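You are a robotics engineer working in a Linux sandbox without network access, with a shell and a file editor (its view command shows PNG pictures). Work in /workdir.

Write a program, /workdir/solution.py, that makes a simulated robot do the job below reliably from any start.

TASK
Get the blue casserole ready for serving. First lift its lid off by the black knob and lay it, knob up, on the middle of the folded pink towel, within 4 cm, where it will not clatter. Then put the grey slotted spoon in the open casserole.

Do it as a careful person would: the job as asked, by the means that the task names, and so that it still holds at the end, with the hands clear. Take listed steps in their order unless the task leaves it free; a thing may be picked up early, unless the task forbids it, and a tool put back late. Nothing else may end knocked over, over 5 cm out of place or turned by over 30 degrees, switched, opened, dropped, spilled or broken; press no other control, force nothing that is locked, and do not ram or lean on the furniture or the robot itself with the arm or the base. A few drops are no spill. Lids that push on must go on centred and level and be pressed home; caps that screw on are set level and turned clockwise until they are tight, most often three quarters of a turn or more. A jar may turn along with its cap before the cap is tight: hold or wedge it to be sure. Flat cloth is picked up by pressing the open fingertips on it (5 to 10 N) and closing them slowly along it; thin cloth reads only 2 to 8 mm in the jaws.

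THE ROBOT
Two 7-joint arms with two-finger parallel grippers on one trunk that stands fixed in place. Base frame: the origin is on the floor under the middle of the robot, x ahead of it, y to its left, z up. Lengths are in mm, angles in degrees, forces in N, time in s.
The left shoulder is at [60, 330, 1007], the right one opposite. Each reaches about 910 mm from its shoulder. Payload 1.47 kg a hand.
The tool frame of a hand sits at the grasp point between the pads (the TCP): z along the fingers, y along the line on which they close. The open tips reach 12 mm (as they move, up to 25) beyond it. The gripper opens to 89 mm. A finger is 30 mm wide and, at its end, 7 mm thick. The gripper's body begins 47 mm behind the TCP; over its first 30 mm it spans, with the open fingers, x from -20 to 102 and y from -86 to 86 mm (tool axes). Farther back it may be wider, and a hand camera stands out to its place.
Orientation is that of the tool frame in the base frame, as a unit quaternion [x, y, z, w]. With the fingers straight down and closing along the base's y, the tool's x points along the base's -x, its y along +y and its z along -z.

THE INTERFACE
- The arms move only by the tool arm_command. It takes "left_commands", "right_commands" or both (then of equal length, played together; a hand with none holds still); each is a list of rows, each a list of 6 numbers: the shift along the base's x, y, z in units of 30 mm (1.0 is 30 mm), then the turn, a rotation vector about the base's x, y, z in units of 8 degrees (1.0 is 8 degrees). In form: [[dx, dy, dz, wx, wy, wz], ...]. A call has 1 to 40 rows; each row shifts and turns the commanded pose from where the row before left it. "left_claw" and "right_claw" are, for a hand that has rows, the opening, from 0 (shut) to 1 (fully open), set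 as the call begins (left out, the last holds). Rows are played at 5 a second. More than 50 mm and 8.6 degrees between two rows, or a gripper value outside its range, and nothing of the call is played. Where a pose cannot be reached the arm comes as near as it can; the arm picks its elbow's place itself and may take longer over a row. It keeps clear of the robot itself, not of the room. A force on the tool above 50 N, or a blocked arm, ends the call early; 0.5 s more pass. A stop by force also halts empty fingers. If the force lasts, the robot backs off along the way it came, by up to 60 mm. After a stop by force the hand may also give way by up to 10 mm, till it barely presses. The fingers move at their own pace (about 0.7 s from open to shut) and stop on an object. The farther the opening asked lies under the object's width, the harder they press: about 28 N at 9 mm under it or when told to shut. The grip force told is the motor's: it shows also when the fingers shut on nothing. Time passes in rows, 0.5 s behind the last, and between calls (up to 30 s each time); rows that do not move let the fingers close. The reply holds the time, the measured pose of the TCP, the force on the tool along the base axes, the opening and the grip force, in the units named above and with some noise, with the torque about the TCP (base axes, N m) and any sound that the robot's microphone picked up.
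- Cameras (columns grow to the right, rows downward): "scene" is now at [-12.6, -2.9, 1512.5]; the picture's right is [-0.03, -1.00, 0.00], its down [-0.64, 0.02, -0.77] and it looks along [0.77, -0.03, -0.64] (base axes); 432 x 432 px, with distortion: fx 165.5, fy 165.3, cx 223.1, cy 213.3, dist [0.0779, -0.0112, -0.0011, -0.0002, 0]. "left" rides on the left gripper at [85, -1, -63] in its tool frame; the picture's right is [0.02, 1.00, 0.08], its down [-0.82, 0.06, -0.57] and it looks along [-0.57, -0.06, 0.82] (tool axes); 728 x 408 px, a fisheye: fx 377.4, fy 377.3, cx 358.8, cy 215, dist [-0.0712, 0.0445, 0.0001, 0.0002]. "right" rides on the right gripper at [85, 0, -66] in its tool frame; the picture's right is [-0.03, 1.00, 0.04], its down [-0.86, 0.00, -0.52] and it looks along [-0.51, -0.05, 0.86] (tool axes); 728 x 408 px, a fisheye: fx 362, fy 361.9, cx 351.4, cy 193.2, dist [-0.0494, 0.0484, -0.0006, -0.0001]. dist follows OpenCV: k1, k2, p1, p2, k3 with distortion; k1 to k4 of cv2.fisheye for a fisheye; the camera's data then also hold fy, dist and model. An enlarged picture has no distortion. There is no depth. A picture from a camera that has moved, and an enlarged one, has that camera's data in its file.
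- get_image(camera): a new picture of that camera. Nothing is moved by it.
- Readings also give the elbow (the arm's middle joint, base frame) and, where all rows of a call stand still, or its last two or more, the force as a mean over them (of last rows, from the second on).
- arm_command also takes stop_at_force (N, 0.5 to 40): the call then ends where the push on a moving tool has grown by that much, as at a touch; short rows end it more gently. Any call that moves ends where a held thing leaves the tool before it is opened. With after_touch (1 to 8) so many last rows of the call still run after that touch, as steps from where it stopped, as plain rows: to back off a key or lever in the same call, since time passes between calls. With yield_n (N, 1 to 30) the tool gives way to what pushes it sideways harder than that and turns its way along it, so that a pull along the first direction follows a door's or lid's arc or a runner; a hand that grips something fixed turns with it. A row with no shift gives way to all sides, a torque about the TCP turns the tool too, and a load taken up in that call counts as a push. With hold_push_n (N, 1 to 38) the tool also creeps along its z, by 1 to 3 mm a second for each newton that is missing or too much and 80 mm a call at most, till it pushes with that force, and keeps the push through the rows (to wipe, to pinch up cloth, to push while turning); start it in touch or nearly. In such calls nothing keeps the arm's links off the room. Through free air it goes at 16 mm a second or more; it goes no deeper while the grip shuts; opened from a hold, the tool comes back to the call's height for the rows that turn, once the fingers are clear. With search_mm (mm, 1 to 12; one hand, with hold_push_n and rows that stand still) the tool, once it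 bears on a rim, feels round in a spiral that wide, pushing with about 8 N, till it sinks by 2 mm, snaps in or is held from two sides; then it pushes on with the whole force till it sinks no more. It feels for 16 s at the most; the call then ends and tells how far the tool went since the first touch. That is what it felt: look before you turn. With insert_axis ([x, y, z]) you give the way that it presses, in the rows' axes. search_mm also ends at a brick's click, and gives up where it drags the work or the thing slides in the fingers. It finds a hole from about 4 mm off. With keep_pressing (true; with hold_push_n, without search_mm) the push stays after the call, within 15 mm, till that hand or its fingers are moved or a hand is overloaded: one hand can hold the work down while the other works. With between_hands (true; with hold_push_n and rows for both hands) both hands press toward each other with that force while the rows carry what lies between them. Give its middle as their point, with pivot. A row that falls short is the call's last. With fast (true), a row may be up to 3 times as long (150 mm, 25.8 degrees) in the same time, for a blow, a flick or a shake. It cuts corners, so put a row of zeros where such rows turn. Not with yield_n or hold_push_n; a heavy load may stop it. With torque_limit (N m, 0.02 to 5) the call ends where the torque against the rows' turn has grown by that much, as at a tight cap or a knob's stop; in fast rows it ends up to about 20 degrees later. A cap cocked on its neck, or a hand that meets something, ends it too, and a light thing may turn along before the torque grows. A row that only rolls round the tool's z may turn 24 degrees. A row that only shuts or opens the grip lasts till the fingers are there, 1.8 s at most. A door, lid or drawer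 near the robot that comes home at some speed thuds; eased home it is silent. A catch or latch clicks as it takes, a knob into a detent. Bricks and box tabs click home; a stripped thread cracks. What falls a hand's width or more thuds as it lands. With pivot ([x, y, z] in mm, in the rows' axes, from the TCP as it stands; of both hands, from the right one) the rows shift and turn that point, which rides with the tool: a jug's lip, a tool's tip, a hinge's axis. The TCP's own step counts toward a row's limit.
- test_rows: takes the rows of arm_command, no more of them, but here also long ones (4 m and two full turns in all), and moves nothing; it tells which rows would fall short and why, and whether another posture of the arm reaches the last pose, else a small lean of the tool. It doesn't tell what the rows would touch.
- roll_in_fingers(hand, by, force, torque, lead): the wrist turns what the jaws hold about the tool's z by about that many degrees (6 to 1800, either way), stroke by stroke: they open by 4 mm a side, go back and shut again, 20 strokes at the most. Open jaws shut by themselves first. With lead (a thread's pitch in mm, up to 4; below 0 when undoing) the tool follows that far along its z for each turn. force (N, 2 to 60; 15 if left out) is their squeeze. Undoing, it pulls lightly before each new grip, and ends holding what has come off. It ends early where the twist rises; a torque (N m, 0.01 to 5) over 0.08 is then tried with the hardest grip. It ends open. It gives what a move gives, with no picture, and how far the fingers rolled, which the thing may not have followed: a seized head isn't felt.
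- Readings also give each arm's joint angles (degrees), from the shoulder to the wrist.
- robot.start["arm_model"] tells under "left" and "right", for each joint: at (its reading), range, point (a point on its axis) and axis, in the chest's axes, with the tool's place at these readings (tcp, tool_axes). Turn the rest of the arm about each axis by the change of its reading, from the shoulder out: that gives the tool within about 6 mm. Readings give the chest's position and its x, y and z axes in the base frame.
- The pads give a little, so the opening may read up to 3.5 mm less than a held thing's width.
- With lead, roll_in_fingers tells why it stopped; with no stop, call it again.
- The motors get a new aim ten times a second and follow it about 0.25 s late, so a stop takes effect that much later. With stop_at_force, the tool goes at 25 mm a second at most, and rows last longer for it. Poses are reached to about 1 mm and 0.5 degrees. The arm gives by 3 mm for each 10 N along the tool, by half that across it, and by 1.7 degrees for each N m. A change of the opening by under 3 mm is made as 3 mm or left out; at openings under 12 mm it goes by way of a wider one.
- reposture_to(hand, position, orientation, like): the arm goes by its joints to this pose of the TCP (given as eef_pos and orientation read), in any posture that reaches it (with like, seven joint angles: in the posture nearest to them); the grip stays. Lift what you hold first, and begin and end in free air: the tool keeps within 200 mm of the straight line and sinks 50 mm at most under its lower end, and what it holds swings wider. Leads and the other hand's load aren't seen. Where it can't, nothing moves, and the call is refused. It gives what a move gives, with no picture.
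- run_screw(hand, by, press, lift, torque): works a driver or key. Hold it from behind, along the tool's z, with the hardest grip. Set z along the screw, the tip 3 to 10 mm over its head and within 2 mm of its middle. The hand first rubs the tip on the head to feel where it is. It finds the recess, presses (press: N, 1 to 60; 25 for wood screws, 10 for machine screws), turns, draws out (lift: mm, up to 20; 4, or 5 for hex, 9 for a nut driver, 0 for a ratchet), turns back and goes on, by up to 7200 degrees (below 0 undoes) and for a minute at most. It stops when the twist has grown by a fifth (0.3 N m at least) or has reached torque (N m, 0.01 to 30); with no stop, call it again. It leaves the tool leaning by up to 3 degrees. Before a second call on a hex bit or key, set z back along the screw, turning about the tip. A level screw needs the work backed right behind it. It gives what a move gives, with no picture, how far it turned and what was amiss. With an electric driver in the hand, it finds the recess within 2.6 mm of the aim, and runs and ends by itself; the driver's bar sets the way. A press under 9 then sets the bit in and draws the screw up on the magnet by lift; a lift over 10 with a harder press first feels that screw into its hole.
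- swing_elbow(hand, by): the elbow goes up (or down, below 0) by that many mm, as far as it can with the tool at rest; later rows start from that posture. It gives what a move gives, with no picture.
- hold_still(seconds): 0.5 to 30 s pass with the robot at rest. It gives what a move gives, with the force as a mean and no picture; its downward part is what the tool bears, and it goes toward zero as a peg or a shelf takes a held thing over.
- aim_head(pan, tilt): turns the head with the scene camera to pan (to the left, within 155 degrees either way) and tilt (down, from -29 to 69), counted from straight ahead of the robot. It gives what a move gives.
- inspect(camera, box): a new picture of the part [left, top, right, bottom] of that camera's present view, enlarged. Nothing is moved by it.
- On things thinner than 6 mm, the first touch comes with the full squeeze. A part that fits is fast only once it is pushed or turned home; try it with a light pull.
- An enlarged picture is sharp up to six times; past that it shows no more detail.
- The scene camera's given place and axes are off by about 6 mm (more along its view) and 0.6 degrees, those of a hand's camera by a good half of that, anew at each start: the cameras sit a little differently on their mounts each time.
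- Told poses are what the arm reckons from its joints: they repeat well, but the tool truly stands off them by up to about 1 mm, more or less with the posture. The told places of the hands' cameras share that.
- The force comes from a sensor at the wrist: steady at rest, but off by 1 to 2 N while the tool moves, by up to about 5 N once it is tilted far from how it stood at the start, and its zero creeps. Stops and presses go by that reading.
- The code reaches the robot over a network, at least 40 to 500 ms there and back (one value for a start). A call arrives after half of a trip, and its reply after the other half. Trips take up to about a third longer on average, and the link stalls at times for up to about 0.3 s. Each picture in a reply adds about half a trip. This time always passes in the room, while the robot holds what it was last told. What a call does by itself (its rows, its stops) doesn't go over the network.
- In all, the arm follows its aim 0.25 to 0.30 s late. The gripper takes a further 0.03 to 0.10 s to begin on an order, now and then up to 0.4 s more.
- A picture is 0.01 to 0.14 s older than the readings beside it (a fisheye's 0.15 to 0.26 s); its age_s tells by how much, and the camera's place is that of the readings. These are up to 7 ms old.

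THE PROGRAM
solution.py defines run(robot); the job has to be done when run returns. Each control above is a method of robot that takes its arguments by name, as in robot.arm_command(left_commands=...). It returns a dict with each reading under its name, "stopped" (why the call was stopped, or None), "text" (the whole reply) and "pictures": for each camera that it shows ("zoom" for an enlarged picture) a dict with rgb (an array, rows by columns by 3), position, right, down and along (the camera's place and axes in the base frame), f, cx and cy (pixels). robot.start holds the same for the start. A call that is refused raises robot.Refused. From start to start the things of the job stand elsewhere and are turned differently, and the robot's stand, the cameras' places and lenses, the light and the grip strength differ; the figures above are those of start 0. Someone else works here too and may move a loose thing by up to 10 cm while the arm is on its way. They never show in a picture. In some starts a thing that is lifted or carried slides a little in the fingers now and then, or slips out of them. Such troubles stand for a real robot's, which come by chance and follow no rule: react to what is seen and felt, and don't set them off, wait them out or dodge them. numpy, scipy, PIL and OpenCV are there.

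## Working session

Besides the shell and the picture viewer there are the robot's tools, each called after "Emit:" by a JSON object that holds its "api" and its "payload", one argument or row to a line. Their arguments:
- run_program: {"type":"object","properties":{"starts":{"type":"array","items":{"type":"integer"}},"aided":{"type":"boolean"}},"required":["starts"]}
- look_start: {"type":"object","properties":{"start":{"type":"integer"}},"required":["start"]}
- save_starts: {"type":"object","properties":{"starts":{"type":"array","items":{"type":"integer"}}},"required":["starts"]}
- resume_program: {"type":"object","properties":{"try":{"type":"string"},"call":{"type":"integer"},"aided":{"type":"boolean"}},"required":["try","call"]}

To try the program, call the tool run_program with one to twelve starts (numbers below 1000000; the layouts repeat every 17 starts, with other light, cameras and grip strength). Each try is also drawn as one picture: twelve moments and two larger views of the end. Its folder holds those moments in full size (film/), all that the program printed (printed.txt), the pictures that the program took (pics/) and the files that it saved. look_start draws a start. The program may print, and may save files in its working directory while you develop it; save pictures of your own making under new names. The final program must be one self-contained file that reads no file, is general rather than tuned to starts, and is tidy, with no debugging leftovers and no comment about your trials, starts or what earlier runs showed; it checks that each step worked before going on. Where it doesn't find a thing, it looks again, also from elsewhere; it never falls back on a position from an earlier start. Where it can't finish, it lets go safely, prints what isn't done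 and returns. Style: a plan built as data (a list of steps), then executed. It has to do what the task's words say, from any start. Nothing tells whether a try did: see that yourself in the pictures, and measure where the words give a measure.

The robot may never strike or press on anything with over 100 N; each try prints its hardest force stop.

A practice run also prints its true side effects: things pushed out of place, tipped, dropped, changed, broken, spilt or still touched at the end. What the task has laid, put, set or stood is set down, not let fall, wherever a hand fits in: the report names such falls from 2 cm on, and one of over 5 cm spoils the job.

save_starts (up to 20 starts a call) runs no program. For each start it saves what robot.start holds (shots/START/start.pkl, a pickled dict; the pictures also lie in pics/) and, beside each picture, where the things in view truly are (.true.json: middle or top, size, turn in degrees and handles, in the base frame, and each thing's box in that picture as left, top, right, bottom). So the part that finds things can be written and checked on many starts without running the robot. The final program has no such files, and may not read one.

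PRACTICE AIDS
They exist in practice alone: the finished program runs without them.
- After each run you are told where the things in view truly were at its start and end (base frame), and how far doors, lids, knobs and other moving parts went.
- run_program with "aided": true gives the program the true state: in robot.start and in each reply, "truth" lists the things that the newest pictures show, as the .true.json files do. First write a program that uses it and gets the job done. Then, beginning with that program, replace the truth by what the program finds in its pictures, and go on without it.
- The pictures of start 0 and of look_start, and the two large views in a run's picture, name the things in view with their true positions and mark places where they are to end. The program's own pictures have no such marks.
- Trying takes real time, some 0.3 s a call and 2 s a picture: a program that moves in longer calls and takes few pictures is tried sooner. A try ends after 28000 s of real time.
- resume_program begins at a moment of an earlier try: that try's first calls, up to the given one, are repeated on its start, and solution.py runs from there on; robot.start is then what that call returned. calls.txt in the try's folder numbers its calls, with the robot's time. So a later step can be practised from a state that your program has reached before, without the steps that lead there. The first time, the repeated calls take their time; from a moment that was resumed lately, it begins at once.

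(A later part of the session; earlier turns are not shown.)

Emit:
{"api": "resume_program", "payload": {
  "try": "012_start5",
  "call": 77,
  "aided": true
}}

```text
start 5: the program ran to its end; ended at 227 s after 41 calls; force stops 0; side effects: none; picture: runs/014_start5/film.png
truly, at the start (base frame, mm): casserole lid middle [792.0, -127.0, 994.0], turned -4.0 degrees; folded hand towel middle [622.0, -373.0, 884.0], turned -4.0 degrees; slotted spoon middle [739.0, 185.0, 869.0], turned 152.0 degrees; casserole middle [792.0, -127.0, 914.0], turned -4.0 degrees
truly, at the end (base frame, mm): casserole lid middle [622.0, -366.0, 943.0], turned -24.0 degrees; folded hand towel middle [621.0, -373.0, 884.0], turned -4.0 degrees; slotted spoon middle [638.0, 51.0, 869.0], turned -130.0 degrees; casserole middle [792.0, -127.0, 914.0], turned -4.0 degrees; pad coffee maker lid latch middle [597.0, 466.0, 1105.0], slid to 0.0 (shut 0.0, open 20.0); pad coffee maker brew button middle [602.0, 462.0, 1075.0], slid to -0.0 (shut 0.0, open 3.0); pad coffee maker lid middle [670.0, 510.0, 1115.0], turned to -0.0 degrees (shut 0.0, open 100.0); water tank middle [688.0, 383.0, 961.0], turned 175.0 degrees; warming plate switch middle [617.0, 407.0, 887.0], slid to 0.0 (shut 0.0, open 20.0); pad coffee maker middle [700.0, 460.0, 982.0], turned -95.0 degrees; coffee jug middle [645.0, 510.0, 939.0], turned -95.0 degrees; coffee pad middle [555.0, 395.0, 861.0], turned 159.0 degrees; coffee pad middle [563.0, 484.0, 861.0], turned 175.0 degrees; coffee pad middle [570.0, 562.0, 861.0], turned 175.0 degrees; hand vacuum middle [719.0, 249.0, 523.0], turned -66.0 degrees
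truly, parts that move: pad coffee maker lid latch slides from 0 (shut) to 20 (open) mm: 0 at the start, 0 to 0 on the way, 0 at the end; pad coffee maker brew button slides from 0 (shut) to 3 (open) mm: -0 at the start, -0 to -0 on the way, -0 at the end; pad coffee maker lid turns from 0 (shut) to 100 (open) degrees: -0 at the start, -0 to -0 on the way, -0 at the end; warming plate switch slides from 0 (shut) to 20 (open) mm: 0 at the start, 0 to 0 on the way, 0 at the end; spray bottle trigger turns from 0 (shut) to 20 (open) degrees: -0 at the start, -0 to -0 on the way, -0 at the end
2.1 9.1 0.0 (866.0, 869.0, 16) True
2.1 9.1 9.1 (882.0, 885.0, 15) False
0.6 9.1 9.1 (882.0, 885.0, 16) False
2.4 9.1 9.1 (882.0, 885.0, 17) False
4.0 9.1 9.1 (882.0, 885.0, 17) False
5.8 9.1 9.1 (882.0, 885.0, 17) False
7.0 9.1 9.1 (882.0, 885.0, 17) False
```

```bash
cd /workdir && cat dev/build.sh && cat dev/ed.py && wc -l src/*.py && cat src/1_head.py && cat src/2_vision.py | head -420
```

```text
#!/bin/bash
cd /workdir; cat src/[1-5]_*.py > dev/sol.py
if [ "$1" = dev ]; then cat dev/sol.py dev/wrap.py > solution.py; else cp dev/sol.py solution.py; fi
cd dev; python lint.py
def sub(p,a,b):
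    s=open(p).read(); assert s.count(a)==1,(p,a,s.count(a)); open(p,'w').write(s.replace(a,b))
def block(p,a,b,new):
    s=open(p).read(); i=s.index(a); j=s.index(b,i) if b else len(s); open(p,'w').write(s[:i]+new+s[j:])
H,V,A,P,J=['/workdir/src/'+x for x in ('1_head.py','2_vision.py','3_arm.py','4_plan.py','5_job.py')]
  165 src/1_head.py
  464 src/2_vision.py
  190 src/3_arm.py
  273 src/4_plan.py
  437 src/5_job.py
 1529 total
"""Get the blue casserole ready for serving.

The lid is lifted by its knob and laid on the pink towel; then the slotted spoon is leant in the
pot, bowl on the bottom and grip on the rim. Things are found by fitting their outlines to the
pictures, and moves are checked on a model of the arms before they are made. PLAN, at the end,
lists the steps. Lengths are in mm, angles in degrees, forces in N; poses are 4 x 4 matrices.
"""
from collections import namedtuple
from contextlib import contextmanager
from itertools import product

import cv2
import numpy as np
from scipy.ndimage import binary_closing, binary_dilation, binary_opening, label
from scipy.spatial import cKDTree
from scipy.spatial.transform import Rotation

# The casserole's shape in radii of its lid. Rings are (radius, height).
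USUAL_RADIUS = 120.0
RIM_HEIGHT, KNOB_HEIGHT = 0.906, 1.292                       # over the worktop, with the lid on
POT_RINGS = [(0.91, 0.0), (0.94, 0.07), (0.99, RIM_HEIGHT)]
INNER_RIM, INNER_FLOOR = (0.96, RIM_HEIGHT), (0.89, 0.04)
KNOB_RINGS = [(0.14, 0.045), (0.165, 0.015), (0.16, -0.03)]  # from the middle of the knob's head
LID_RINGS = [(1.0, -0.38), (0.98, -0.35), (0.5, -0.21), (0.1, -0.16)]
LID_DEPTH, KNOB_WIDTH = 0.442, 0.333

USUAL_TOWEL = (226.0, 162.0)
TOWEL_HEIGHT = 56.0

# The spoon's frame lies in the middle of its grip, x toward the bowl and z up.
SPOON_RADIUS = 122.5                                         # of the lid that goes with these sizes
GRIP_HALF, GRIP_HEIGHT, BALANCE = 60.0, 9.0, 80.0
BOWL_MIDDLE, BOWL_HALF = 214.0, (50.0, 33.0)
BOWL_FOOT = np.array([254.0, 0.0, 2.0])                      # what it stands on when it leans

# The hands.
FULL_OPENING, KNOB_OPENING = 89.0, 64.0
SPOON_PLAY = 20.0       # the open fingers stand this much wider than the spoon
EMPTY_WIDTH = 4.0       # shut fingers that read less hold nothing
FINGER_HALF = 15.0
DOME_GAP = 7.0          # between the finger tips and the lid as they begin to close on the knob
CARRY_PACE = 18.0       # mm a row
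CAMERA_PLACE = np.array([85.0, 0.0, -64.0])
VIEW_TILT = 33.0        # at this tilt a hand's camera looks straight down
VIEW_HEIGHT = 410.0     # of that camera over the worktop
HOME_HEIGHT, CLEAR_HEIGHT = 310.0, 230.0
HOME_DISTANCE = {"left": 470.0, "right": 540.0}
WRIST_BACK, WRIST_ASIDE, ARM_SPAN = 247.0, 76.0, 638.0
CLUTTER_HEIGHT = 200.0  # assumed for whatever else stands on the worktop
WRIST_HEIGHT = 505.0    # the most over the worktop while the spoon is carried, for the shelf
LEAST_ROOM = -25.0      # the models are on the large side, so they may overlap by this much
DETOUR_COST = 25.0      # of laying the spoon down for a better hold
UP = np.array([0.0, 0.0, 1.0])


class Setback(Exception):
    """A step didn't do what it should."""


class Knock(Setback):
    """An arm ran into something."""


# ---------------------------------------------------------------- geometry

def length(v):
    return np.linalg.norm(v, axis=-1)


def unit(v):
    return v / (length(v)[..., None] + 1e-9)


def heading(angle):
    return np.array([np.cos(np.radians(angle)), np.sin(np.radians(angle)), 0.0])


def bearing(v):
    return np.degrees(np.arctan2(v[1], v[0]))


def wrapped(angle):
    return (angle + 180.0) % 360.0 - 180.0


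def apart(a, b):
    """The level distance between points."""
    return length(a[..., :2] - b[..., :2])


def at_height(point, z):
    return np.array([point[0], point[1], z])


def turned(yaw=0.0, pitch=0.0, roll=0.0):
    return Rotation.from_euler("ZYX", [yaw, pitch, roll], degrees=True).as_matrix()


def pose(place=(0.0, 0.0, 0.0), axes=np.eye(3)):
    matrix = np.eye(4)
    matrix[:3, :3], matrix[:3, 3] = axes, place
    return matrix


def raised(matrix, by):
    return pose(UP * by) @ matrix


def placed(matrix, points):
    """Points given in a frame, or in each of a stack of frames, as points of the base frame."""
    return points @ np.swapaxes(matrix[..., :3, :3], -1, -2) + matrix[..., None, :3, 3]


def slant(matrix):
    return np.degrees(np.arccos(np.clip(matrix[2, 2], -1, 1)))


def hand_axes(yaw, tilt):
    """Fingers down and tilted toward yaw, with the camera on the upper side."""
    return turned(yaw, -tilt, 180.0)


def difference(a, b):
    """The shift and the rotation vector that lead from pose a to pose b."""
    return b[:3, 3] - a[:3, 3], Rotation.from_matrix(b[:3, :3] @ a[:3, :3].T).as_rotvec(degrees=True)


def between(a, b, share):
    shift, turn = difference(a, b)
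    part = Rotation.from_rotvec(turn * share, degrees=True).as_matrix()
    return pose(a[:3, 3] + shift * share, part @ a[:3, :3])


def strides(a, b, shift, turn):
    """How many steps of that shift and turn it takes from pose a to pose b."""
    whole_shift, whole_turn = difference(a, b)
    return max(length(whole_shift) / shift, length(whole_turn) / turn, 1e-3)


CIRCLE = np.array([heading(a) for a in range(0, 360, 12)])
FINE_CIRCLE = np.array([heading(a) for a in range(0, 360, 6)])


def rings(profile, radius):
    return np.concatenate([(CIRCLE * r + UP * z) * radius for r, z in profile])


def climb(score, start, steps, halvings=3):
    """The values near start that score best, by a pattern search."""
    best, top = np.array(start, float), score(np.array(start, float))
    moves = np.concatenate([np.diag(steps), -np.diag(steps)]).astype(float)
    moves = moves[moves.any(axis=1)]
    for _ in range(halvings + 1):
        for _ in range(25):
            before = top
            for move in moves:
                value = score(best + move)
                if value > top:
                    best, top = best + move, value
            if top == before:
                break
        moves /= 2
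    return best


# ---------------------------------------------------------------- pictures

class View:
    """A picture with its camera, its colours, and the pixels that the robot doesn't hide."""

    def __init__(self, picture, camera, arms, offset, world):
        self.data = picture
        self.place = np.array(picture["position"], float) + offset
        self.axes = np.array([picture["right"], picture["down"], picture["along"]], float)
        self.focus = np.array([picture["f"], picture.get("fy", picture["f"])])
        self.middle = np.array([picture["cx"], picture["cy"]])
        rgb = white_balanced(cv2.GaussianBlur(np.asarray(picture["rgb"], np.float32), (0, 0), 0.8) + 4)
        self.size = np.array(rgb.shape[1::-1])
        red, green, blue = rgb.transpose(2, 0, 1)
        high, low = rgb.max(axis=2), rgb.min(axis=2)
        self.blue = (blue > 1.28 * red) & (blue > 1.14 * green)
        self.pink = (red * blue > 1.35 * green ** 2) & (red > blue) & (blue > 0.6 * red) & (green > 0.42 * red)
        self.gaudy = (high > 2.1 * low) & ~self.blue & ~self.pink
        # Logarithms of the colours and of a lightness that is low for black and grey alone.
        self.tones = np.log(np.dstack([rgb, high + 1.5 * (high - low)]))
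        self.clear = np.ones(rgb.shape[:2], np.uint8)
        if picture.get("model") == "fisheye":
            self.clear[length(np.indices(self.size).T - self.size / 2) > 0.49 * self.size[0]] = 0
        self.world = world
        for arm in arms:
            self.mask_arm(arm, own=arm.side == camera)

    def mask_arm(self, arm, own):
        if own:
            for box in finger_boxes(arm.opening):
                self.clear[self.outline(placed(arm.tool, box)) > 0] = 0
            return
        for middle, radius in zip(*arm.balls(arm.joints, arm.opening)):
            sight = unit(middle - self.place)
            if sight @ self.axes[2] > 0.3:
                across = unit(np.cross(sight, self.axes[1]))
                disc = CIRCLE[:, :2] @ np.array([across, np.cross(sight, across)])
                self.clear[self.outline(middle + disc * (radius + 8)) > 0] = 0

    def pixels(self, points):
        x, y, z = np.moveaxis((points - self.place) @ self.axes.T, -1, 0)
        k = self.data.get("dist")
        if self.data.get("model") == "fisheye":
            r = np.hypot(x, y) + 1e-9
            t = np.arctan2(r, z)
            scale = t * np.polyval([k[3], k[2], k[1], k[0], 1], t * t) / r
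        else:
            scale = 1 / np.maximum(z, 1.0)
            if k is not None:
                scale = scale * np.polyval([k[4], k[1], k[0], 1], np.minimum((x * x + y * y) * scale ** 2, 3))
        return np.stack([x * scale, y * scale], axis=-1) * self.focus + self.middle

    def ray(self, pixel):
        flat = ((np.asarray(pixel, float) - self.middle) / self.focus).reshape(1, 1, 2)
        if "dist" in self.data:
            lens = cv2.fisheye if self.data.get("model") == "fisheye" else cv2
            flat = lens.undistortPoints(flat, np.eye(3), np.array(self.data["dist"], float))
        return unit(np.append(flat.ravel(), 1.0) @ self.axes)

    def down_to(self, ray, z):
        return self.place + ray * (z - self.place[2]) / ray[2]

    def sample(self, layer, points):
        """A layer's values at a two-dimensional array of points; zero outside the picture."""
        where = self.pixels(points).astype(np.float32)
        return cv2.remap(np.asarray(layer, np.float32), where, None, cv2.INTER_LINEAR)

    def shows(self, points):
        """Whether points are in the picture, hidden neither by the robot nor by the casserole's wall."""
        world = self.world
        to_rim = np.clip((world.rim - points[..., 2:]) / (self.place[2] - points[..., 2:]), 0, 1)
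        inside = [apart(points + (self.place - points) * to_rim * share, world.pot) < world.radius * (0.94 + 0.06 * share)
                  for share in (0, 0.5, 1)]
        return (self.sample(self.clear, points) > 0.99) & (inside[0] == inside[1]) & (inside[0] == inside[2])

    def outline(self, points):
        """The pixels that a convex body with these corners covers."""
        corners = np.rint(np.clip(self.pixels(points), -4000, 4000) * 8).astype(np.int32)
        return cv2.fillConvexPoly(np.zeros_like(self.clear), cv2.convexHull(corners), 1, shift=3)

    def patches(self, colour):
        """The rays to the largest patches of a colour under the horizon, and their angular radii."""
        mask = cv2.morphologyEx(colour * self.clear, cv2.MORPH_OPEN, disc_kernel(3))
        _, _, stats, middles = cv2.connectedComponentsWithStats(mask)
        found = []
        for i in 1 + np.argsort(-stats[1:, cv2.CC_STAT_AREA])[:3]:
            ray, radius = self.ray(middles[i]), np.sqrt(stats[i, cv2.CC_STAT_AREA] / np.pi)
            if radius > 4 and ray[2] < -0.2:
                found.append((ray, length(self.ray(middles[i] + [radius, 0]) - ray)))
        return found


def white_balanced(rgb):
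    """The picture without its colour cast, judged by the coolest of its pale pixels."""
    red, green, blue = np.log(rgb[::3, ::3].reshape(-1, 3).T)
    cool, tint = blue - red, red + blue - 2 * green
    pale = (cool > -0.6) & (cool < 0.3) & (np.abs(tint) < 0.3) & (green > np.log(22))
    if pale.sum() < 100:
        return rgb
    cool, tint = np.percentile(cool[pale], 70), np.median(tint[pale])
    return rgb * np.exp([cool / 2, tint / 2, -cool / 2]).astype(np.float32)


def disc_kernel(across):
    return cv2.getStructuringElement(cv2.MORPH_ELLIPSE, (across, across))


def level_grid(middle, z, half, cell):
    line = np.arange(-half, half, cell)
    y, x = np.meshgrid(middle[1] + line, middle[0] + line, indexing="ij")
    return np.stack([x, y, np.full(x.shape, z)], axis=-1)


class Match:
    """Compares a body's outline with the pixels of its colour, in several views at once."""

    def __init__(self, views, colour, unknown=None):
        self.votes = []
        for view in views:
            votes = np.where(colour(view), 1.0, -1.0) * view.clear
            if unknown:
                votes[unknown(view)] = 0
            self.votes.append((view, votes.astype(np.float32)))

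    def covered(self, body, hole):
        for view, votes in self.votes:
            mask = view.outline(body)
            if hole is not None:
                mask[view.outline(hole) > 0] = 0
            yield votes[mask > 0], (length(body.mean(axis=0) - view.place) / view.focus[0]) ** 2

    def score(self, body, hole=None):
        return sum(votes.sum() for votes, _ in self.covered(body, hole))

    def confirms(self, body, area, share, hole=None):
        """Whether so many square mm of the body, and that share of what shows of it, have its colour."""
        good, bad = sum(np.array([(votes > 0).sum(), (votes < 0).sum()]) * size
                        for votes, size in self.covered(body, hole))
        return good > area and good > share * (good + bad)


# ---------------------------------------------------------------- casserole and towel

def closed_pot(radius):
    return rings(POT_RINGS + [(r, z + KNOB_HEIGHT) for r, z in LID_RINGS], radius)


def find_closed_pot(views):
    """The middle of the covered casserole's foot and its radius, roughly, or None."""
    shape, match = closed_pot(USUAL_RADIUS), Match(views, lambda view: view.blue)
    guesses = [view.place + ray * stretch * USUAL_RADIUS / spread - UP * 0.6 * USUAL_RADIUS
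               for view in views for ray, spread in view.patches(view.blue)
               for stretch in np.arange(0.6, 1.15, 0.03)]
    guesses = [[*foot, 1.0] for foot in guesses if length(foot[:2]) < 1300]
    if not guesses:
        return None

    def grown(points, values):
        """Growing about the first camera leaves the outline in its picture as it is."""
        return views[0].place + (points + values[:3] - views[0].place) * np.clip(values[3], 0.9, 1.08)

    def score(values):
        return match.score(grown(shape, values))
    best = climb(score, max(guesses, key=score), [12, 12, 12, 0.03])
    if not match.confirms(grown(shape, best), 25000, 0.75):
        return None
    return grown(np.zeros(3), best), USUAL_RADIUS * np.clip(best[3], 0.9, 1.08)


def find_open_pot(view, world):
    """The middle of the open casserole's foot, from the line of its rim, or None."""
    lid = placed(world.lid, rings(LID_RINGS + [(1.0, -0.47), (1.0, -0.3)], world.radius * 1.08))
    free = (view.clear * (1 - view.outline(lid))).astype(np.float32)

    def scores(middles, gap):
        inner, top, outer = (view.sample(view.tones, middles[:, None] + FINE_CIRCLE * (0.98 * world.radius + out))[..., :3]
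                             for out in (-gap, 0, gap))
        contrast = np.tanh((np.abs(top - inner).max(axis=-1) + np.abs(top - outer).max(axis=-1)) / 0.4)
        shown = view.sample(free, middles[:, None] + FINE_CIRCLE * world.radius) > 0.99
        return np.where(shown, contrast, 0.25).mean(axis=1)
    guesses = level_grid(world.pot, world.rim, 120, 4.0).reshape(-1, 3)
    rough = scores(guesses, 4)
    if rough.max() < 0.52:
        return None
    return at_height(climb(lambda middle: scores(middle[None], 3)[0], guesses[np.argmax(rough)], [2, 2, 0], 1), world.table)


def find_pot_yaw(view, world):
    """The direction of the casserole's two handles, seen from above."""
    bar = np.array([[x, y, 0.8] for x in (-1.2, 1.2) for y in np.linspace(-0.22, 0.22, 7)]) * world.radius
    yaws = np.arange(0, 180, 4)
    points = np.array([placed(pose(world.pot, turned(yaw)), bar) for yaw in yaws])
    return yaws[np.argmax(view.sample((view.blue - 0.3) * view.clear, points).sum(axis=1))]


def spot_knob(view, near, z):
    """Where a dark spot with blue round it appears on the level z, or None."""
    cell = 3.0
    grid = level_grid(near, z, 450, cell)
    clear = view.sample(view.clear, grid)
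    blue = view.sample(view.blue * view.clear, grid)
    if blue.sum() * cell ** 2 < 3000:
        return None
    lightness = view.sample(view.tones[..., 3], grid)
    dark = (lightness < np.median(lightness[blue > 0.5]) - 0.3) * (clear - blue)
    ring = disc_kernel(41) - np.pad(disc_kernel(27), 7)

    def mean(layer, kernel):
        return cv2.filter2D(layer, -1, kernel / kernel.sum())
    blue_round = mean(blue, ring) / np.maximum(mean(clear, ring), 0.5)
    score = mean(dark, disc_kernel(13)) * (blue_round > 0.6) * blue_round
    best = np.unravel_index(np.argmax(cv2.GaussianBlur(score, (0, 0), 2)), score.shape)
    return grid[best] if score[best] > 0.3 else None


def knob_fit(views, radius, guess, steps):
    """The middle of the knob's head near a guess, or None."""
    head = rings(KNOB_RINGS, radius)
    match = Match(views, lambda view: ~view.blue)
    knob = climb(lambda place: match.score(head + place), guess, steps)
    lid = Match(views, lambda view: view.blue)
    surround = head * [2.2, 2.2, 1] + knob
    if match.confirms(head + knob, 600 * len(views), 0.85) and lid.confirms(surround, 1000, 0.7, head + knob):
        return knob
    return None


def lid_fit(views, knob, radius, level):
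    """The pose of the lid round its knob, and its radius, which is measured only on a level lid."""
    match = Match(views, lambda view: view.blue)

    def frame(values):
        return pose(knob, turned(0, values[0], values[1]))

    def score(values):
        return match.score(placed(frame(values), rings(LID_RINGS, values[2])))
    best = climb(score, [0, 0, radius], [0, 0, 3] if level else [6, 6, 0])
    return frame(best), best[2]


def find_knob(views, near, radius):
    """The middle of the knob's head from two views of one camera, or None."""
    spots = [spot_knob(view, near, near[2]) for view in views]
    if any(spot is None for spot in spots):
        return None
    rays = [unit(spot - view.place) for spot, view in zip(spots, views)]
    across = [np.eye(3) - np.outer(ray, ray) for ray in rays]
    crossing = np.linalg.lstsq(sum(across), sum(a @ view.place for a, view in zip(across, views)), rcond=None)[0]
    return knob_fit(views, radius, crossing, [1, 1, 2]) if abs(crossing[2] - near[2]) < 130 else None


Towel = namedtuple("Towel", "middle yaw size")


def towel_body(towel):
    long, wide = np.array(towel.size) / 2
    corners = [[sx * (long - inset - cx), sy * (wide - inset - cy), z]
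               for sx, sy, (cx, cy) in product((-1, 1), (-1, 1), ((0, 10), (10, 0)))
               for inset, z in ((0, -48), (0, -18), (14, 0))]
    return placed(pose(towel.middle, turned(towel.yaw)), np.array(corners))


def towel_match(views):
    return Match(views, lambda view: view.pink, lambda view: binary_dilation(view.blue, disc_kernel(5)))


def find_towel(views, table, known=None, sized=False):
    """The folded towel, or None. It has the size of the known one unless it is to be sized anew."""
    match, size = towel_match(views), known.size if known else USUAL_TOWEL

    def towel(values):
        return Towel(at_height(values, table + TOWEL_HEIGHT), values[2], tuple(values[3:]))

    def score(values):
        return match.score(towel_body(towel(values)))
    spots = [view.down_to(ray, table + 40) for view in views for ray, _ in view.patches(view.pink)[:2]]
    guesses = [[*(spot + unit(spot * [1, 1, 0]) * behind)[:2], yaw, *size]
               for spot in spots for behind in (0, 45, 90, 135) for yaw in range(0, 180, 30)]
    starts = sorted(guesses, key=score)[-4:] + ([[*known.middle[:2], known.yaw, *size]] if known else [])
    if not starts:
        return None
    best = max((climb(score, start, [16, 16, 8, 0, 0], 2) for start in starts), key=score)
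    best = towel(climb(score, best, [4, 4, 2, 4 * sized, 4 * sized], 2))
    return best if match.confirms(towel_body(best), 2500, 0.6) else None


def view_error(view, world):
    """How far the covered casserole and the towel stand from where this view shows them."""
    bodies = [(Match([view], lambda view: view.blue), closed_pot(world.radius) + world.pot),
              (towel_match([view]), towel_body(world.towel))]
    error = climb(lambda shift: sum(match.score(body - shift) for match, body in bodies), np.zeros(3), [4, 4, 0], 2)
    return error * (length(error) < 30)


# ---------------------------------------------------------------- spoon

def spoon_edges(gap=2.5):
    """Pairs of points just inside and outside the spoon's outline, and the part that each is on."""
    edges = [((-GRIP_HALF, 0, 0), (-1, 0, 0), 0)]
    edges += [((GRIP_HALF, y, 2), (1, 0, 0), 0) for y in (-4, 0, 4)]
    for side in (-1, 1):
        edges += [((x, side * np.interp(x, [-30, 0, 60], [11.5, 11.3, 8]), 0), (0, side, 0), 0)
                  for x in np.linspace(-48, 54, 12)]
        edges += [((x, side * 5, 3), (0, side, 0), 1) for x in np.linspace(68, 155, 9)]
    edges += [((BOWL_MIDDLE + x * BOWL_HALF[0], y * BOWL_HALF[1], 9), unit(np.array([x / 1.5, y, 0])), 2)
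              for x, y, _ in CIRCLE if x > -0.96]
    points, outward, parts = (np.array(column) for column in zip(*edges))
    return points - gap * outward, points + gap * outward, parts


SPOON_INSIDE, SPOON_OUTSIDE, SPOON_PARTS = spoon_edges()


def spoon_contrast(view, spoons):
    """For poses of the spoon: how clearly each edge point shows, from 0 to 1, and whether it is in view."""
    inside, outside = (placed(np.array(spoons), points * view.world.scale) for points in (SPOON_INSIDE, SPOON_OUTSIDE))
    step = view.sample(view.tones, outside) - view.sample(view.tones, inside)
    darker = np.tanh(np.maximum(step[..., 3], 0) / 0.7)
    greyer = np.tanh((np.abs(step[..., 1]) + 2 * np.maximum(step[..., 0] - step[..., 2], 0)) / 0.35)
    return np.where(SPOON_PARTS == 0, darker, greyer), view.shows(inside) & view.shows(outside)


def spoon_scores(views, spoons):
    return np.mean([np.where(shown, contrast, 0.3).mean(axis=1)
                    for contrast, shown in (spoon_contrast(view, spoons) for view in views)], axis=0)


def spoon_shows(view, spoon):
    """Whether the black grip shows where it should, and the grey shaft and bowl as far as they are in view."""
    contrast, shown = spoon_contrast(view, [spoon])
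    grip, *others = (contrast[shown & (SPOON_PARTS == part)] for part in range(3))
    grey = [part.mean() for part in others if part.size >= 6]
    return shown.sum() >= 14 and (grip.size < 6 or grip.mean() > 0.5) and (not grey or np.mean(grey) > 0.42)


def dark_bars(view, near, height):
    """The two ends of each dark bar that might be the spoon's grip, if it is that high over the worktop."""
    cell = 2.0
    grid = level_grid(near, view.world.table + GRIP_HEIGHT + height, 600, cell)
    shown = view.shows(grid)
    lightness = np.where(shown, view.sample(view.tones[..., 3], grid), 0).astype(np.float32)
    depth = cv2.morphologyEx(lightness, cv2.MORPH_BLACKHAT, disc_kernel(29)) * shown
    bars = []
    for limit, across in product((0.45, 0.7, 0.95, 1.2), (7, 9)):
        mask = cv2.morphologyEx((depth > limit).astype(np.uint8), cv2.MORPH_CLOSE, disc_kernel(3))
        mask = cv2.morphologyEx(mask, cv2.MORPH_OPEN, disc_kernel(across))
        for contour in cv2.findContours(mask, cv2.RETR_LIST, cv2.CHAIN_APPROX_SIMPLE)[0]:
            middle, sides, angle = cv2.minAreaRect(contour)
            long, wide = max(sides) * cell, min(sides) * cell
            if 70 < long < 240 and 12 < wide < min(50, long / 2.8):
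                half = heading(angle if sides[0] > sides[1] else angle + 90) * (long + cell) / 2
                middle = grid[0, 0] + np.append(middle, 0) * cell
                if all(length(middle - (a + b) / 2) > 4 for a, b in bars):
                    bars.append((middle - half, middle + half))
    return bars


def spoon_through(butt, neck, scale):
    """The spoon whose grip points from butt to neck and meets the shaft at neck."""
    along = unit(neck - butt)
    return pose(neck - along * GRIP_HALF * scale, turned(bearing(along), -np.degrees(np.arcsin(along[2]))))


def leaning_spoon(world, yaw, gap=0.0, lift=0.0, sloped=1.0):
    """The spoon with its grip on the rim and its bowl on the bottom toward yaw, gap short of the wall.
    On its way there, the bowl is higher by lift and the spoon has only that share of its slope."""
    foot = BOWL_FOOT * world.scale
    reach, floor = INNER_FLOOR[0] * world.radius - 26 - gap, world.table + INNER_FLOOR[1] * world.radius
    span, rise = reach + INNER_RIM[0] * world.radius, world.rim - floor
    slope = np.degrees(np.arctan2(rise, span) + np.arcsin((foot[2] + 8) / np.hypot(rise, span)))
    return pose(at_height(world.pot + heading(yaw) * reach, floor + lift), turned(yaw, sloped * slope)) @ pose(-foot)


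def spoon_fit(views, spoon):
    """The spoon moved a little to where its outline fits best; one view leaves its height and slope alone."""
    bowl = np.array([BOWL_MIDDLE, 0, 0])

    def varied(values):
        return spoon @ pose(values[:3], turned(*values[3:5])) @ pose(bowl, turned(*values[5:])) @ pose(-bowl)
    steps = [4, 2, 4, 1, 3, 1, 3] if len(views) > 1 else [4, 2, 0, 1, 0, 1, 0]
    return varied(climb(lambda values: spoon_scores(views, [varied(values)])[0], np.zeros(7), steps))


def likeliest(views, groups):
    """The best pose of the spoon from each of the four best groups."""
    bests = [group[np.argmax(spoon_scores(views, group))] for group in groups if len(group)]
    return sorted(bests, key=lambda spoon: -spoon_scores(views, [spoon])[0])[:4]


def spoons_on_bars(view, bars, heights):
    """For each bar, either way round: the spoons whose grips appear as it, with their ends at these heights."""
    low = view.world.table + GRIP_HEIGHT
    for butt, neck in bars + [bar[::-1] for bar in bars]:
        ends = [(view.down_to(butt - view.place, low + a), view.down_to(neck - view.place, low + b)) for a, b in heights]
        yield [spoon_through(a, b, view.world.scale) for a, b in ends if 70 < length(a - b) < 150]


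def lying_guesses(views, near):
    nudges = np.array([pose([x, y, 0], turned(yaw)) for x, y, yaw in product((-8, 0, 8, 16), (-3, 0, 3), range(-4, 5))])
    return likeliest(views, [spoons[0] @ nudges for view in views
                             for spoons in spoons_on_bars(view, dark_bars(view, near, 0), [(0, 0)]) if spoons])


def propped_guesses(views):
    """Poses of the spoon in the pot, on it or against it."""
    world = views[0].world
    heights = [(z + rise, z) for z in range(0, 150, 6) for rise in range(-72, 97, 8) if z + rise >= 0 and z - 1.5 * rise > -25]
    groups = [[pose(heading(yaw + 90) * aside) @ leaning_spoon(world, yaw, gap)
               for yaw in range(sector, sector + 30, 3) for gap in (-8, 6, 20) for aside in range(-12, 13, 6)]
              for sector in range(0, 360, 30)]
    for view in views:
        bars = [bar for height in (0, 110) for bar in dark_bars(view, world.pot, height) if apart(bar[0], world.pot) < 420]
        groups += spoons_on_bars(view, bars, heights)
    return likeliest(views, groups)


def best_spoon(views, guesses, least):
    """The guess that fits best once it is refined, or None if none shows or reaches the least score."""
    fits = [spoon_fit(views, guess) for guess in guesses]
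    fits = [spoon for spoon in fits if all(spoon_shows(view, spoon) for view in views)]
```

```bash
cd /workdir && sed -n 421,700p src/2_vision.py; cat src/3_arm.py
```

```text
    scores = spoon_scores(views, fits) if fits else [0]
    return fits[np.argmax(scores)] if max(scores) > least else None


def find_spoon(views, near):
    """The spoon from two views, or None. It is sought where it was and on the worktop, then about the pot."""
    known = views[0].world.spoon
    guesses = lying_guesses(views, near) + ([] if known is None else [known])
    spoon = best_spoon(views, guesses, 0.7)
    return best_spoon(views, guesses + propped_guesses(views), 0.58) if spoon is None else spoon


def spoon_middle(spoon):
    return spoon[:3, 3] + spoon[:3, 0] * BALANCE


def spoon_balls(spoons):
    along = [-50.0, -15, 20, 55, 95, 135, 195, 230]
    return placed(spoons, np.outer(along, [1, 0, 0])), np.array([12.0, 12, 11, 9, 7, 7, 33, 33])


# ---------------------------------------------------------------- other things

def find_clutter(overhead, front, world):
    """Points of the worktop where something dark or gaudy stands that isn't part of the job."""
    grid = level_grid(world.pot, world.table + 15, 800, 5.0)
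    own = [(world.pot, world.radius + 45), (world.knob, world.radius + 10), (world.towel.middle, 115)]
    foreign = world.depth(grid) > min(world.depth(middle) - radius for middle, radius in own) - 20
    if world.spoon is not None:
        own += [(middle, radius + 20) for middle, radius in zip(*spoon_balls(world.spoon))]
    for middle, radius in own:
        foreign &= apart(grid, middle) > radius

    def marks(view, darker):
        dark = view.tones[..., 3] < np.percentile(view.tones[..., 3][view.clear > 0], 60) - darker
        return binary_closing(view.shows(grid) & (view.sample(view.gaudy | dark, grid) > 0.5), disc_kernel(5))
    confirmed = binary_dilation(marks(overhead, 0.4), disc_kernel(3)) | ~overhead.shows(grid)
    taken = np.where(front.shows(grid), marks(front, 0.75) & confirmed, marks(overhead, 0.65))
    cores = marks(overhead, 0.8) & np.where(front.shows(grid), marks(front, 1.0), marks(overhead, 1.0))
    blobs, count = label(binary_opening(taken & foreign, disc_kernel(3)))
    kept = np.isin(blobs, [i for i in range(1, count + 1) if (cores & (blobs == i)).sum() > 12])
    return grid[binary_closing(kept, disc_kernel(25))][:, :2]


# ---------------------------------------------------------------- arms

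def finger_reach(opening):
    """How far the finger tips stand beyond the TCP; they swing forward as they close."""
    return np.sqrt(55.0 ** 2 - (opening / 2 - 9.0) ** 2) - 30.0


def lowest_tip(axes, opening):
    """How far the lowest corner of the finger tips lies under the TCP."""
    return (np.abs(axes[..., 2, 0]) * FINGER_HALF + np.abs(axes[..., 2, 1]) * (opening / 2 + 7)
            - axes[..., 2, 2] * finger_reach(opening))


def finger_boxes(opening):
    inner = opening / 2 - 3
    return [np.array(list(product((-17, 17), (side * inner, side * (inner + thick)), span)), float)
            for side in (-1, 1) for thick, span in ((20, (-30, finger_reach(opening) + 2)), (55, (-60, -20)))]


def hand_balls(opening):
    """The middles of balls that cover a hand and its wrist, in the tool frame. Fingers come first."""
    pairs = [(opening / 2 + 3, 6), (opening / 2 + 8, -20), (opening / 2 + 24, -55), (20, -92), (10, -135)]
    singles = [(0, -180), (0, -215), (0, -250), (87, -68), (62, -105), (-45, -135)]
    return np.array([(0, side * y, z) for y, z in pairs for side in (-1, 1)] + [(x, 0, z) for x, z in singles])


HAND_RADII = np.append(np.repeat([12, 16, 18, 33, 42], 2), [44, 46, 48, 23, 14, 22])


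class Arm:
    """One arm: its readings, a model of its joints, and its moves."""

    def __init__(self, robot, side, readings):
        self.robot, self.side, self.readings = robot, side, readings
        model, chest = robot.start["arm_model"][side], np.array(robot.start["chest position"])
        self.zero, self.limits = np.array(model["at"]), np.array(model["range"])
        self.points, self.hinges = np.array(model["point"]) + chest, unit(np.array(model["axis"]))
        self.zero_tool = pose(np.array(model["tcp"]) + chest, np.array(model["tool_axes"]).T)
        self.shoulder = self.points[0]
        self.home_yaw = None        # set once it is in its working posture
        self.empty_force = 0.0

    @property
    def tool(self):
        return pose(self.reading("eef_pos"), Rotation.from_quat(self.reading("orientation")).as_matrix())

    @property
    def joints(self):
        return self.reading("joint angles")

    @property
    def opening(self):
        return float(self.reading("gripper_width"))

    def reading(self, name):
        return np.array(self.readings[f"{self.side}_{name}"], float)

    def forward(self, joints):
        """The tool's pose, and each joint's place and axis, at these joint angles."""
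        axes, shift, places, hinges = np.eye(3), np.zeros(3), [], []
        for point, hinge, angle in zip(self.points, self.hinges, np.radians(joints - self.zero)):
            places.append(axes @ point + shift)
            hinges.append(axes @ hinge)
            axes = axes @ cv2.Rodrigues(hinge * angle)[0]
            shift = places[-1] - axes @ point
        return pose(shift, axes) @ self.zero_tool, np.array(places), np.array(hinges)

    def solve(self, joints, goal):
        """The joint angles that reach the goal with the least change, or None."""
        for _ in range(25):
            tool, places, hinges = self.forward(joints)
            error = np.append((goal - tool)[:3, 3] / 300, cv2.Rodrigues(goal[:3, :3] @ tool[:3, :3].T)[0])
            if length(error) < 2e-3:
                within = np.all((joints > self.limits[:, 0] + 4) & (joints < self.limits[:, 1] - 4))
                return joints if within and length(places[5] - self.shoulder) < ARM_SPAN else None
            rates = np.vstack([np.cross(hinges, tool[:3, 3] - places).T / 300, hinges.T])
            change = rates.T @ np.linalg.solve(rates @ rates.T + 1e-3 * np.eye(6), error)
            joints = joints + np.degrees(change) * min(1.0, 0.3 / np.abs(change).max())
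        return None

    def trace(self, path):
        """The joint angles along a path from the present pose, or None where the arm can't follow it."""
        postures = [self.joints]
        for a, b in zip([self.tool] + path, path):
            count = int(np.ceil(strides(a, b, 40, 12)))
            for i in range(1, count + 1):
                postures.append(self.solve(postures[-1], between(a, b, i / count)))
                if postures[-1] is None:
                    return None
        return postures[1:]

    def strain(self, tools):
        """For tool poses, roughly: the distance from shoulder to wrist, and the last joint's angle."""
        to_wrist = tools[..., :3, 3] - WRIST_BACK * tools[..., :3, 2] - self.shoulder
        x, y, z = np.moveaxis(np.einsum("...i,...ij->...j", to_wrist, tools[..., :3, :3]), -1, 0)
        elbow_side = x - 0.3 * length(to_wrist) * tools[..., 2, 0]
        return np.hypot(z, np.hypot(x, y) - WRIST_ASIDE), np.degrees(np.arctan2(y, elbow_side))

    def balls(self, joints, opening):
        """Balls that cover the hand and the arm: middles and radii."""
        tool, places, _ = self.forward(joints)
        links = np.concatenate([np.linspace(places[5], places[3], 7), np.linspace(places[3], places[0], 5)[1:]])
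        return np.vstack([placed(tool, hand_balls(opening)), links]), np.append(HAND_RADII, np.linspace(55, 85, len(links)))

    def command(self, rows, opening=None, **options):
        if opening is not None:
            options[f"{self.side}_claw"] = opening / FULL_OPENING
        self.readings.update(self.robot.arm_command(**{f"{self.side}_commands": rows}, **options))
        return self.readings["stopped"]

    def rows(self, path, pace, eased):
        """Rows along a path, pace mm each at most, starting and ending softly if eased."""
        path = [self.tool] + path
        marks = np.cumsum([0] + [strides(a, b, pace, min(7.5, 0.35 * pace)) for a, b in zip(path, path[1:])])
        count = int(np.ceil(marks[-1])) + (2 if eased and marks[-1] > 0.3 else 0)
        speeds = np.array([min(i + 1, count - i, 3) if eased else 1 for i in range(count)])
        poses = [path[0]]
        for mark in np.cumsum(speeds) / speeds.sum() * marks[-1]:
            i = min(np.searchsorted(marks, mark), len(path) - 1)
            poses.append(between(path[i - 1], path[i], (mark - marks[i - 1]) / (marks[i] - marks[i - 1])))
        steps = [difference(a, b) for a, b in zip(poses, poses[1:])]
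        return [np.append(shift / 30, turn / 8).tolist() for shift, turn in steps]

    def move(self, path, pace=25.0, opening=None):
        """Follows the path to its end."""
        if self.trace(path) is None:
            raise Setback(f"the {self.side} arm can't reach along its way")
        rows = self.rows(path, pace, eased=True) + [[0.0] * 6]
        for first in range(0, len(rows), 40):
            stopped = self.command(rows[first:first + 40], opening)
            if stopped:
                raise Setback(stopped) if "left the tool" in stopped else Knock(stopped)
        if strides(self.tool, path[-1], 8, 4) > 1:
            raise Setback(f"the {self.side} arm fell short")

    def feel(self, goal, force, pace=1.5):
        """Creeps toward the goal and tells whether it touched something on the way."""
        rows = self.rows([goal], pace, eased=False)
        return any(self.command(rows[first:first + 40], stop_at_force=force) for first in range(0, len(rows), 40))

    def rest(self, opening=None):
        """Stands still for a moment, while the fingers move to an opening if one is given."""
        self.command([[0.0] * 6] * (3 if opening is None else 5), opening)

    def load(self):
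        """The weight that the hand bears."""
        self.rest()
        return self.empty_force - self.reading("contact_force")[2]

    def tare(self):
        self.rest()
        self.empty_force = self.reading("contact_force")[2]

    def short_of(self, goal):
        return length(goal[:3, 3] - self.tool[:3, 3])

    def rise_to(self, height):
        """Goes straight up toward that height, as far as it can."""
        for rise in np.arange(height - self.tool[2, 3], 3, -15):
            if self.trace([raised(self.tool, rise)]) is not None:
                self.move([raised(self.tool, rise)], pace=18)
                return

    def outstretched(self, yaw, distance, table):
        return pose(at_height(self.shoulder + heading(yaw) * distance, table + HOME_HEIGHT), hand_axes(yaw, VIEW_TILT))

    def home(self, table):
        return self.outstretched(self.home_yaw, HOME_DISTANCE[self.side], table)

    def deploy(self, yaw, distance, table):
        """Takes up the working posture: elbow over the line to the hand, camera on the far side."""
        goal = self.outstretched(yaw, distance, table)
        joints = self.solve(np.array([yaw * self.hinges[0, 2], -10, 0, 110, 0, 45, 0]), goal)
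        self.readings.update(self.robot.reposture_to(
            hand=self.side, position=goal[:3, 3].tolist(),
            orientation=Rotation.from_matrix(goal[:3, :3]).as_quat().tolist(), like=joints.tolist()))
        if self.readings["stopped"]:
            raise Knock(self.readings["stopped"])

    def viewpoint(self, target, world):
        """A tool pose whose camera looks down at the target, as steeply as the arm's reach and the shelf allow."""
        yaw, height = bearing(target - self.shoulder), world.table + VIEW_HEIGHT
        for tilt in np.arange(VIEW_TILT, 75, 3):
            camera = at_height(target - heading(yaw) * (height - target[2]) * np.tan(np.radians(tilt - VIEW_TILT)), height)
            tool = pose(camera, hand_axes(yaw, tilt)) @ pose(-CAMERA_PLACE)
            if self.strain(tool)[0] < ARM_SPAN - 18 and world.depth(camera) < world.wall - 150:
                break
        return tool
```

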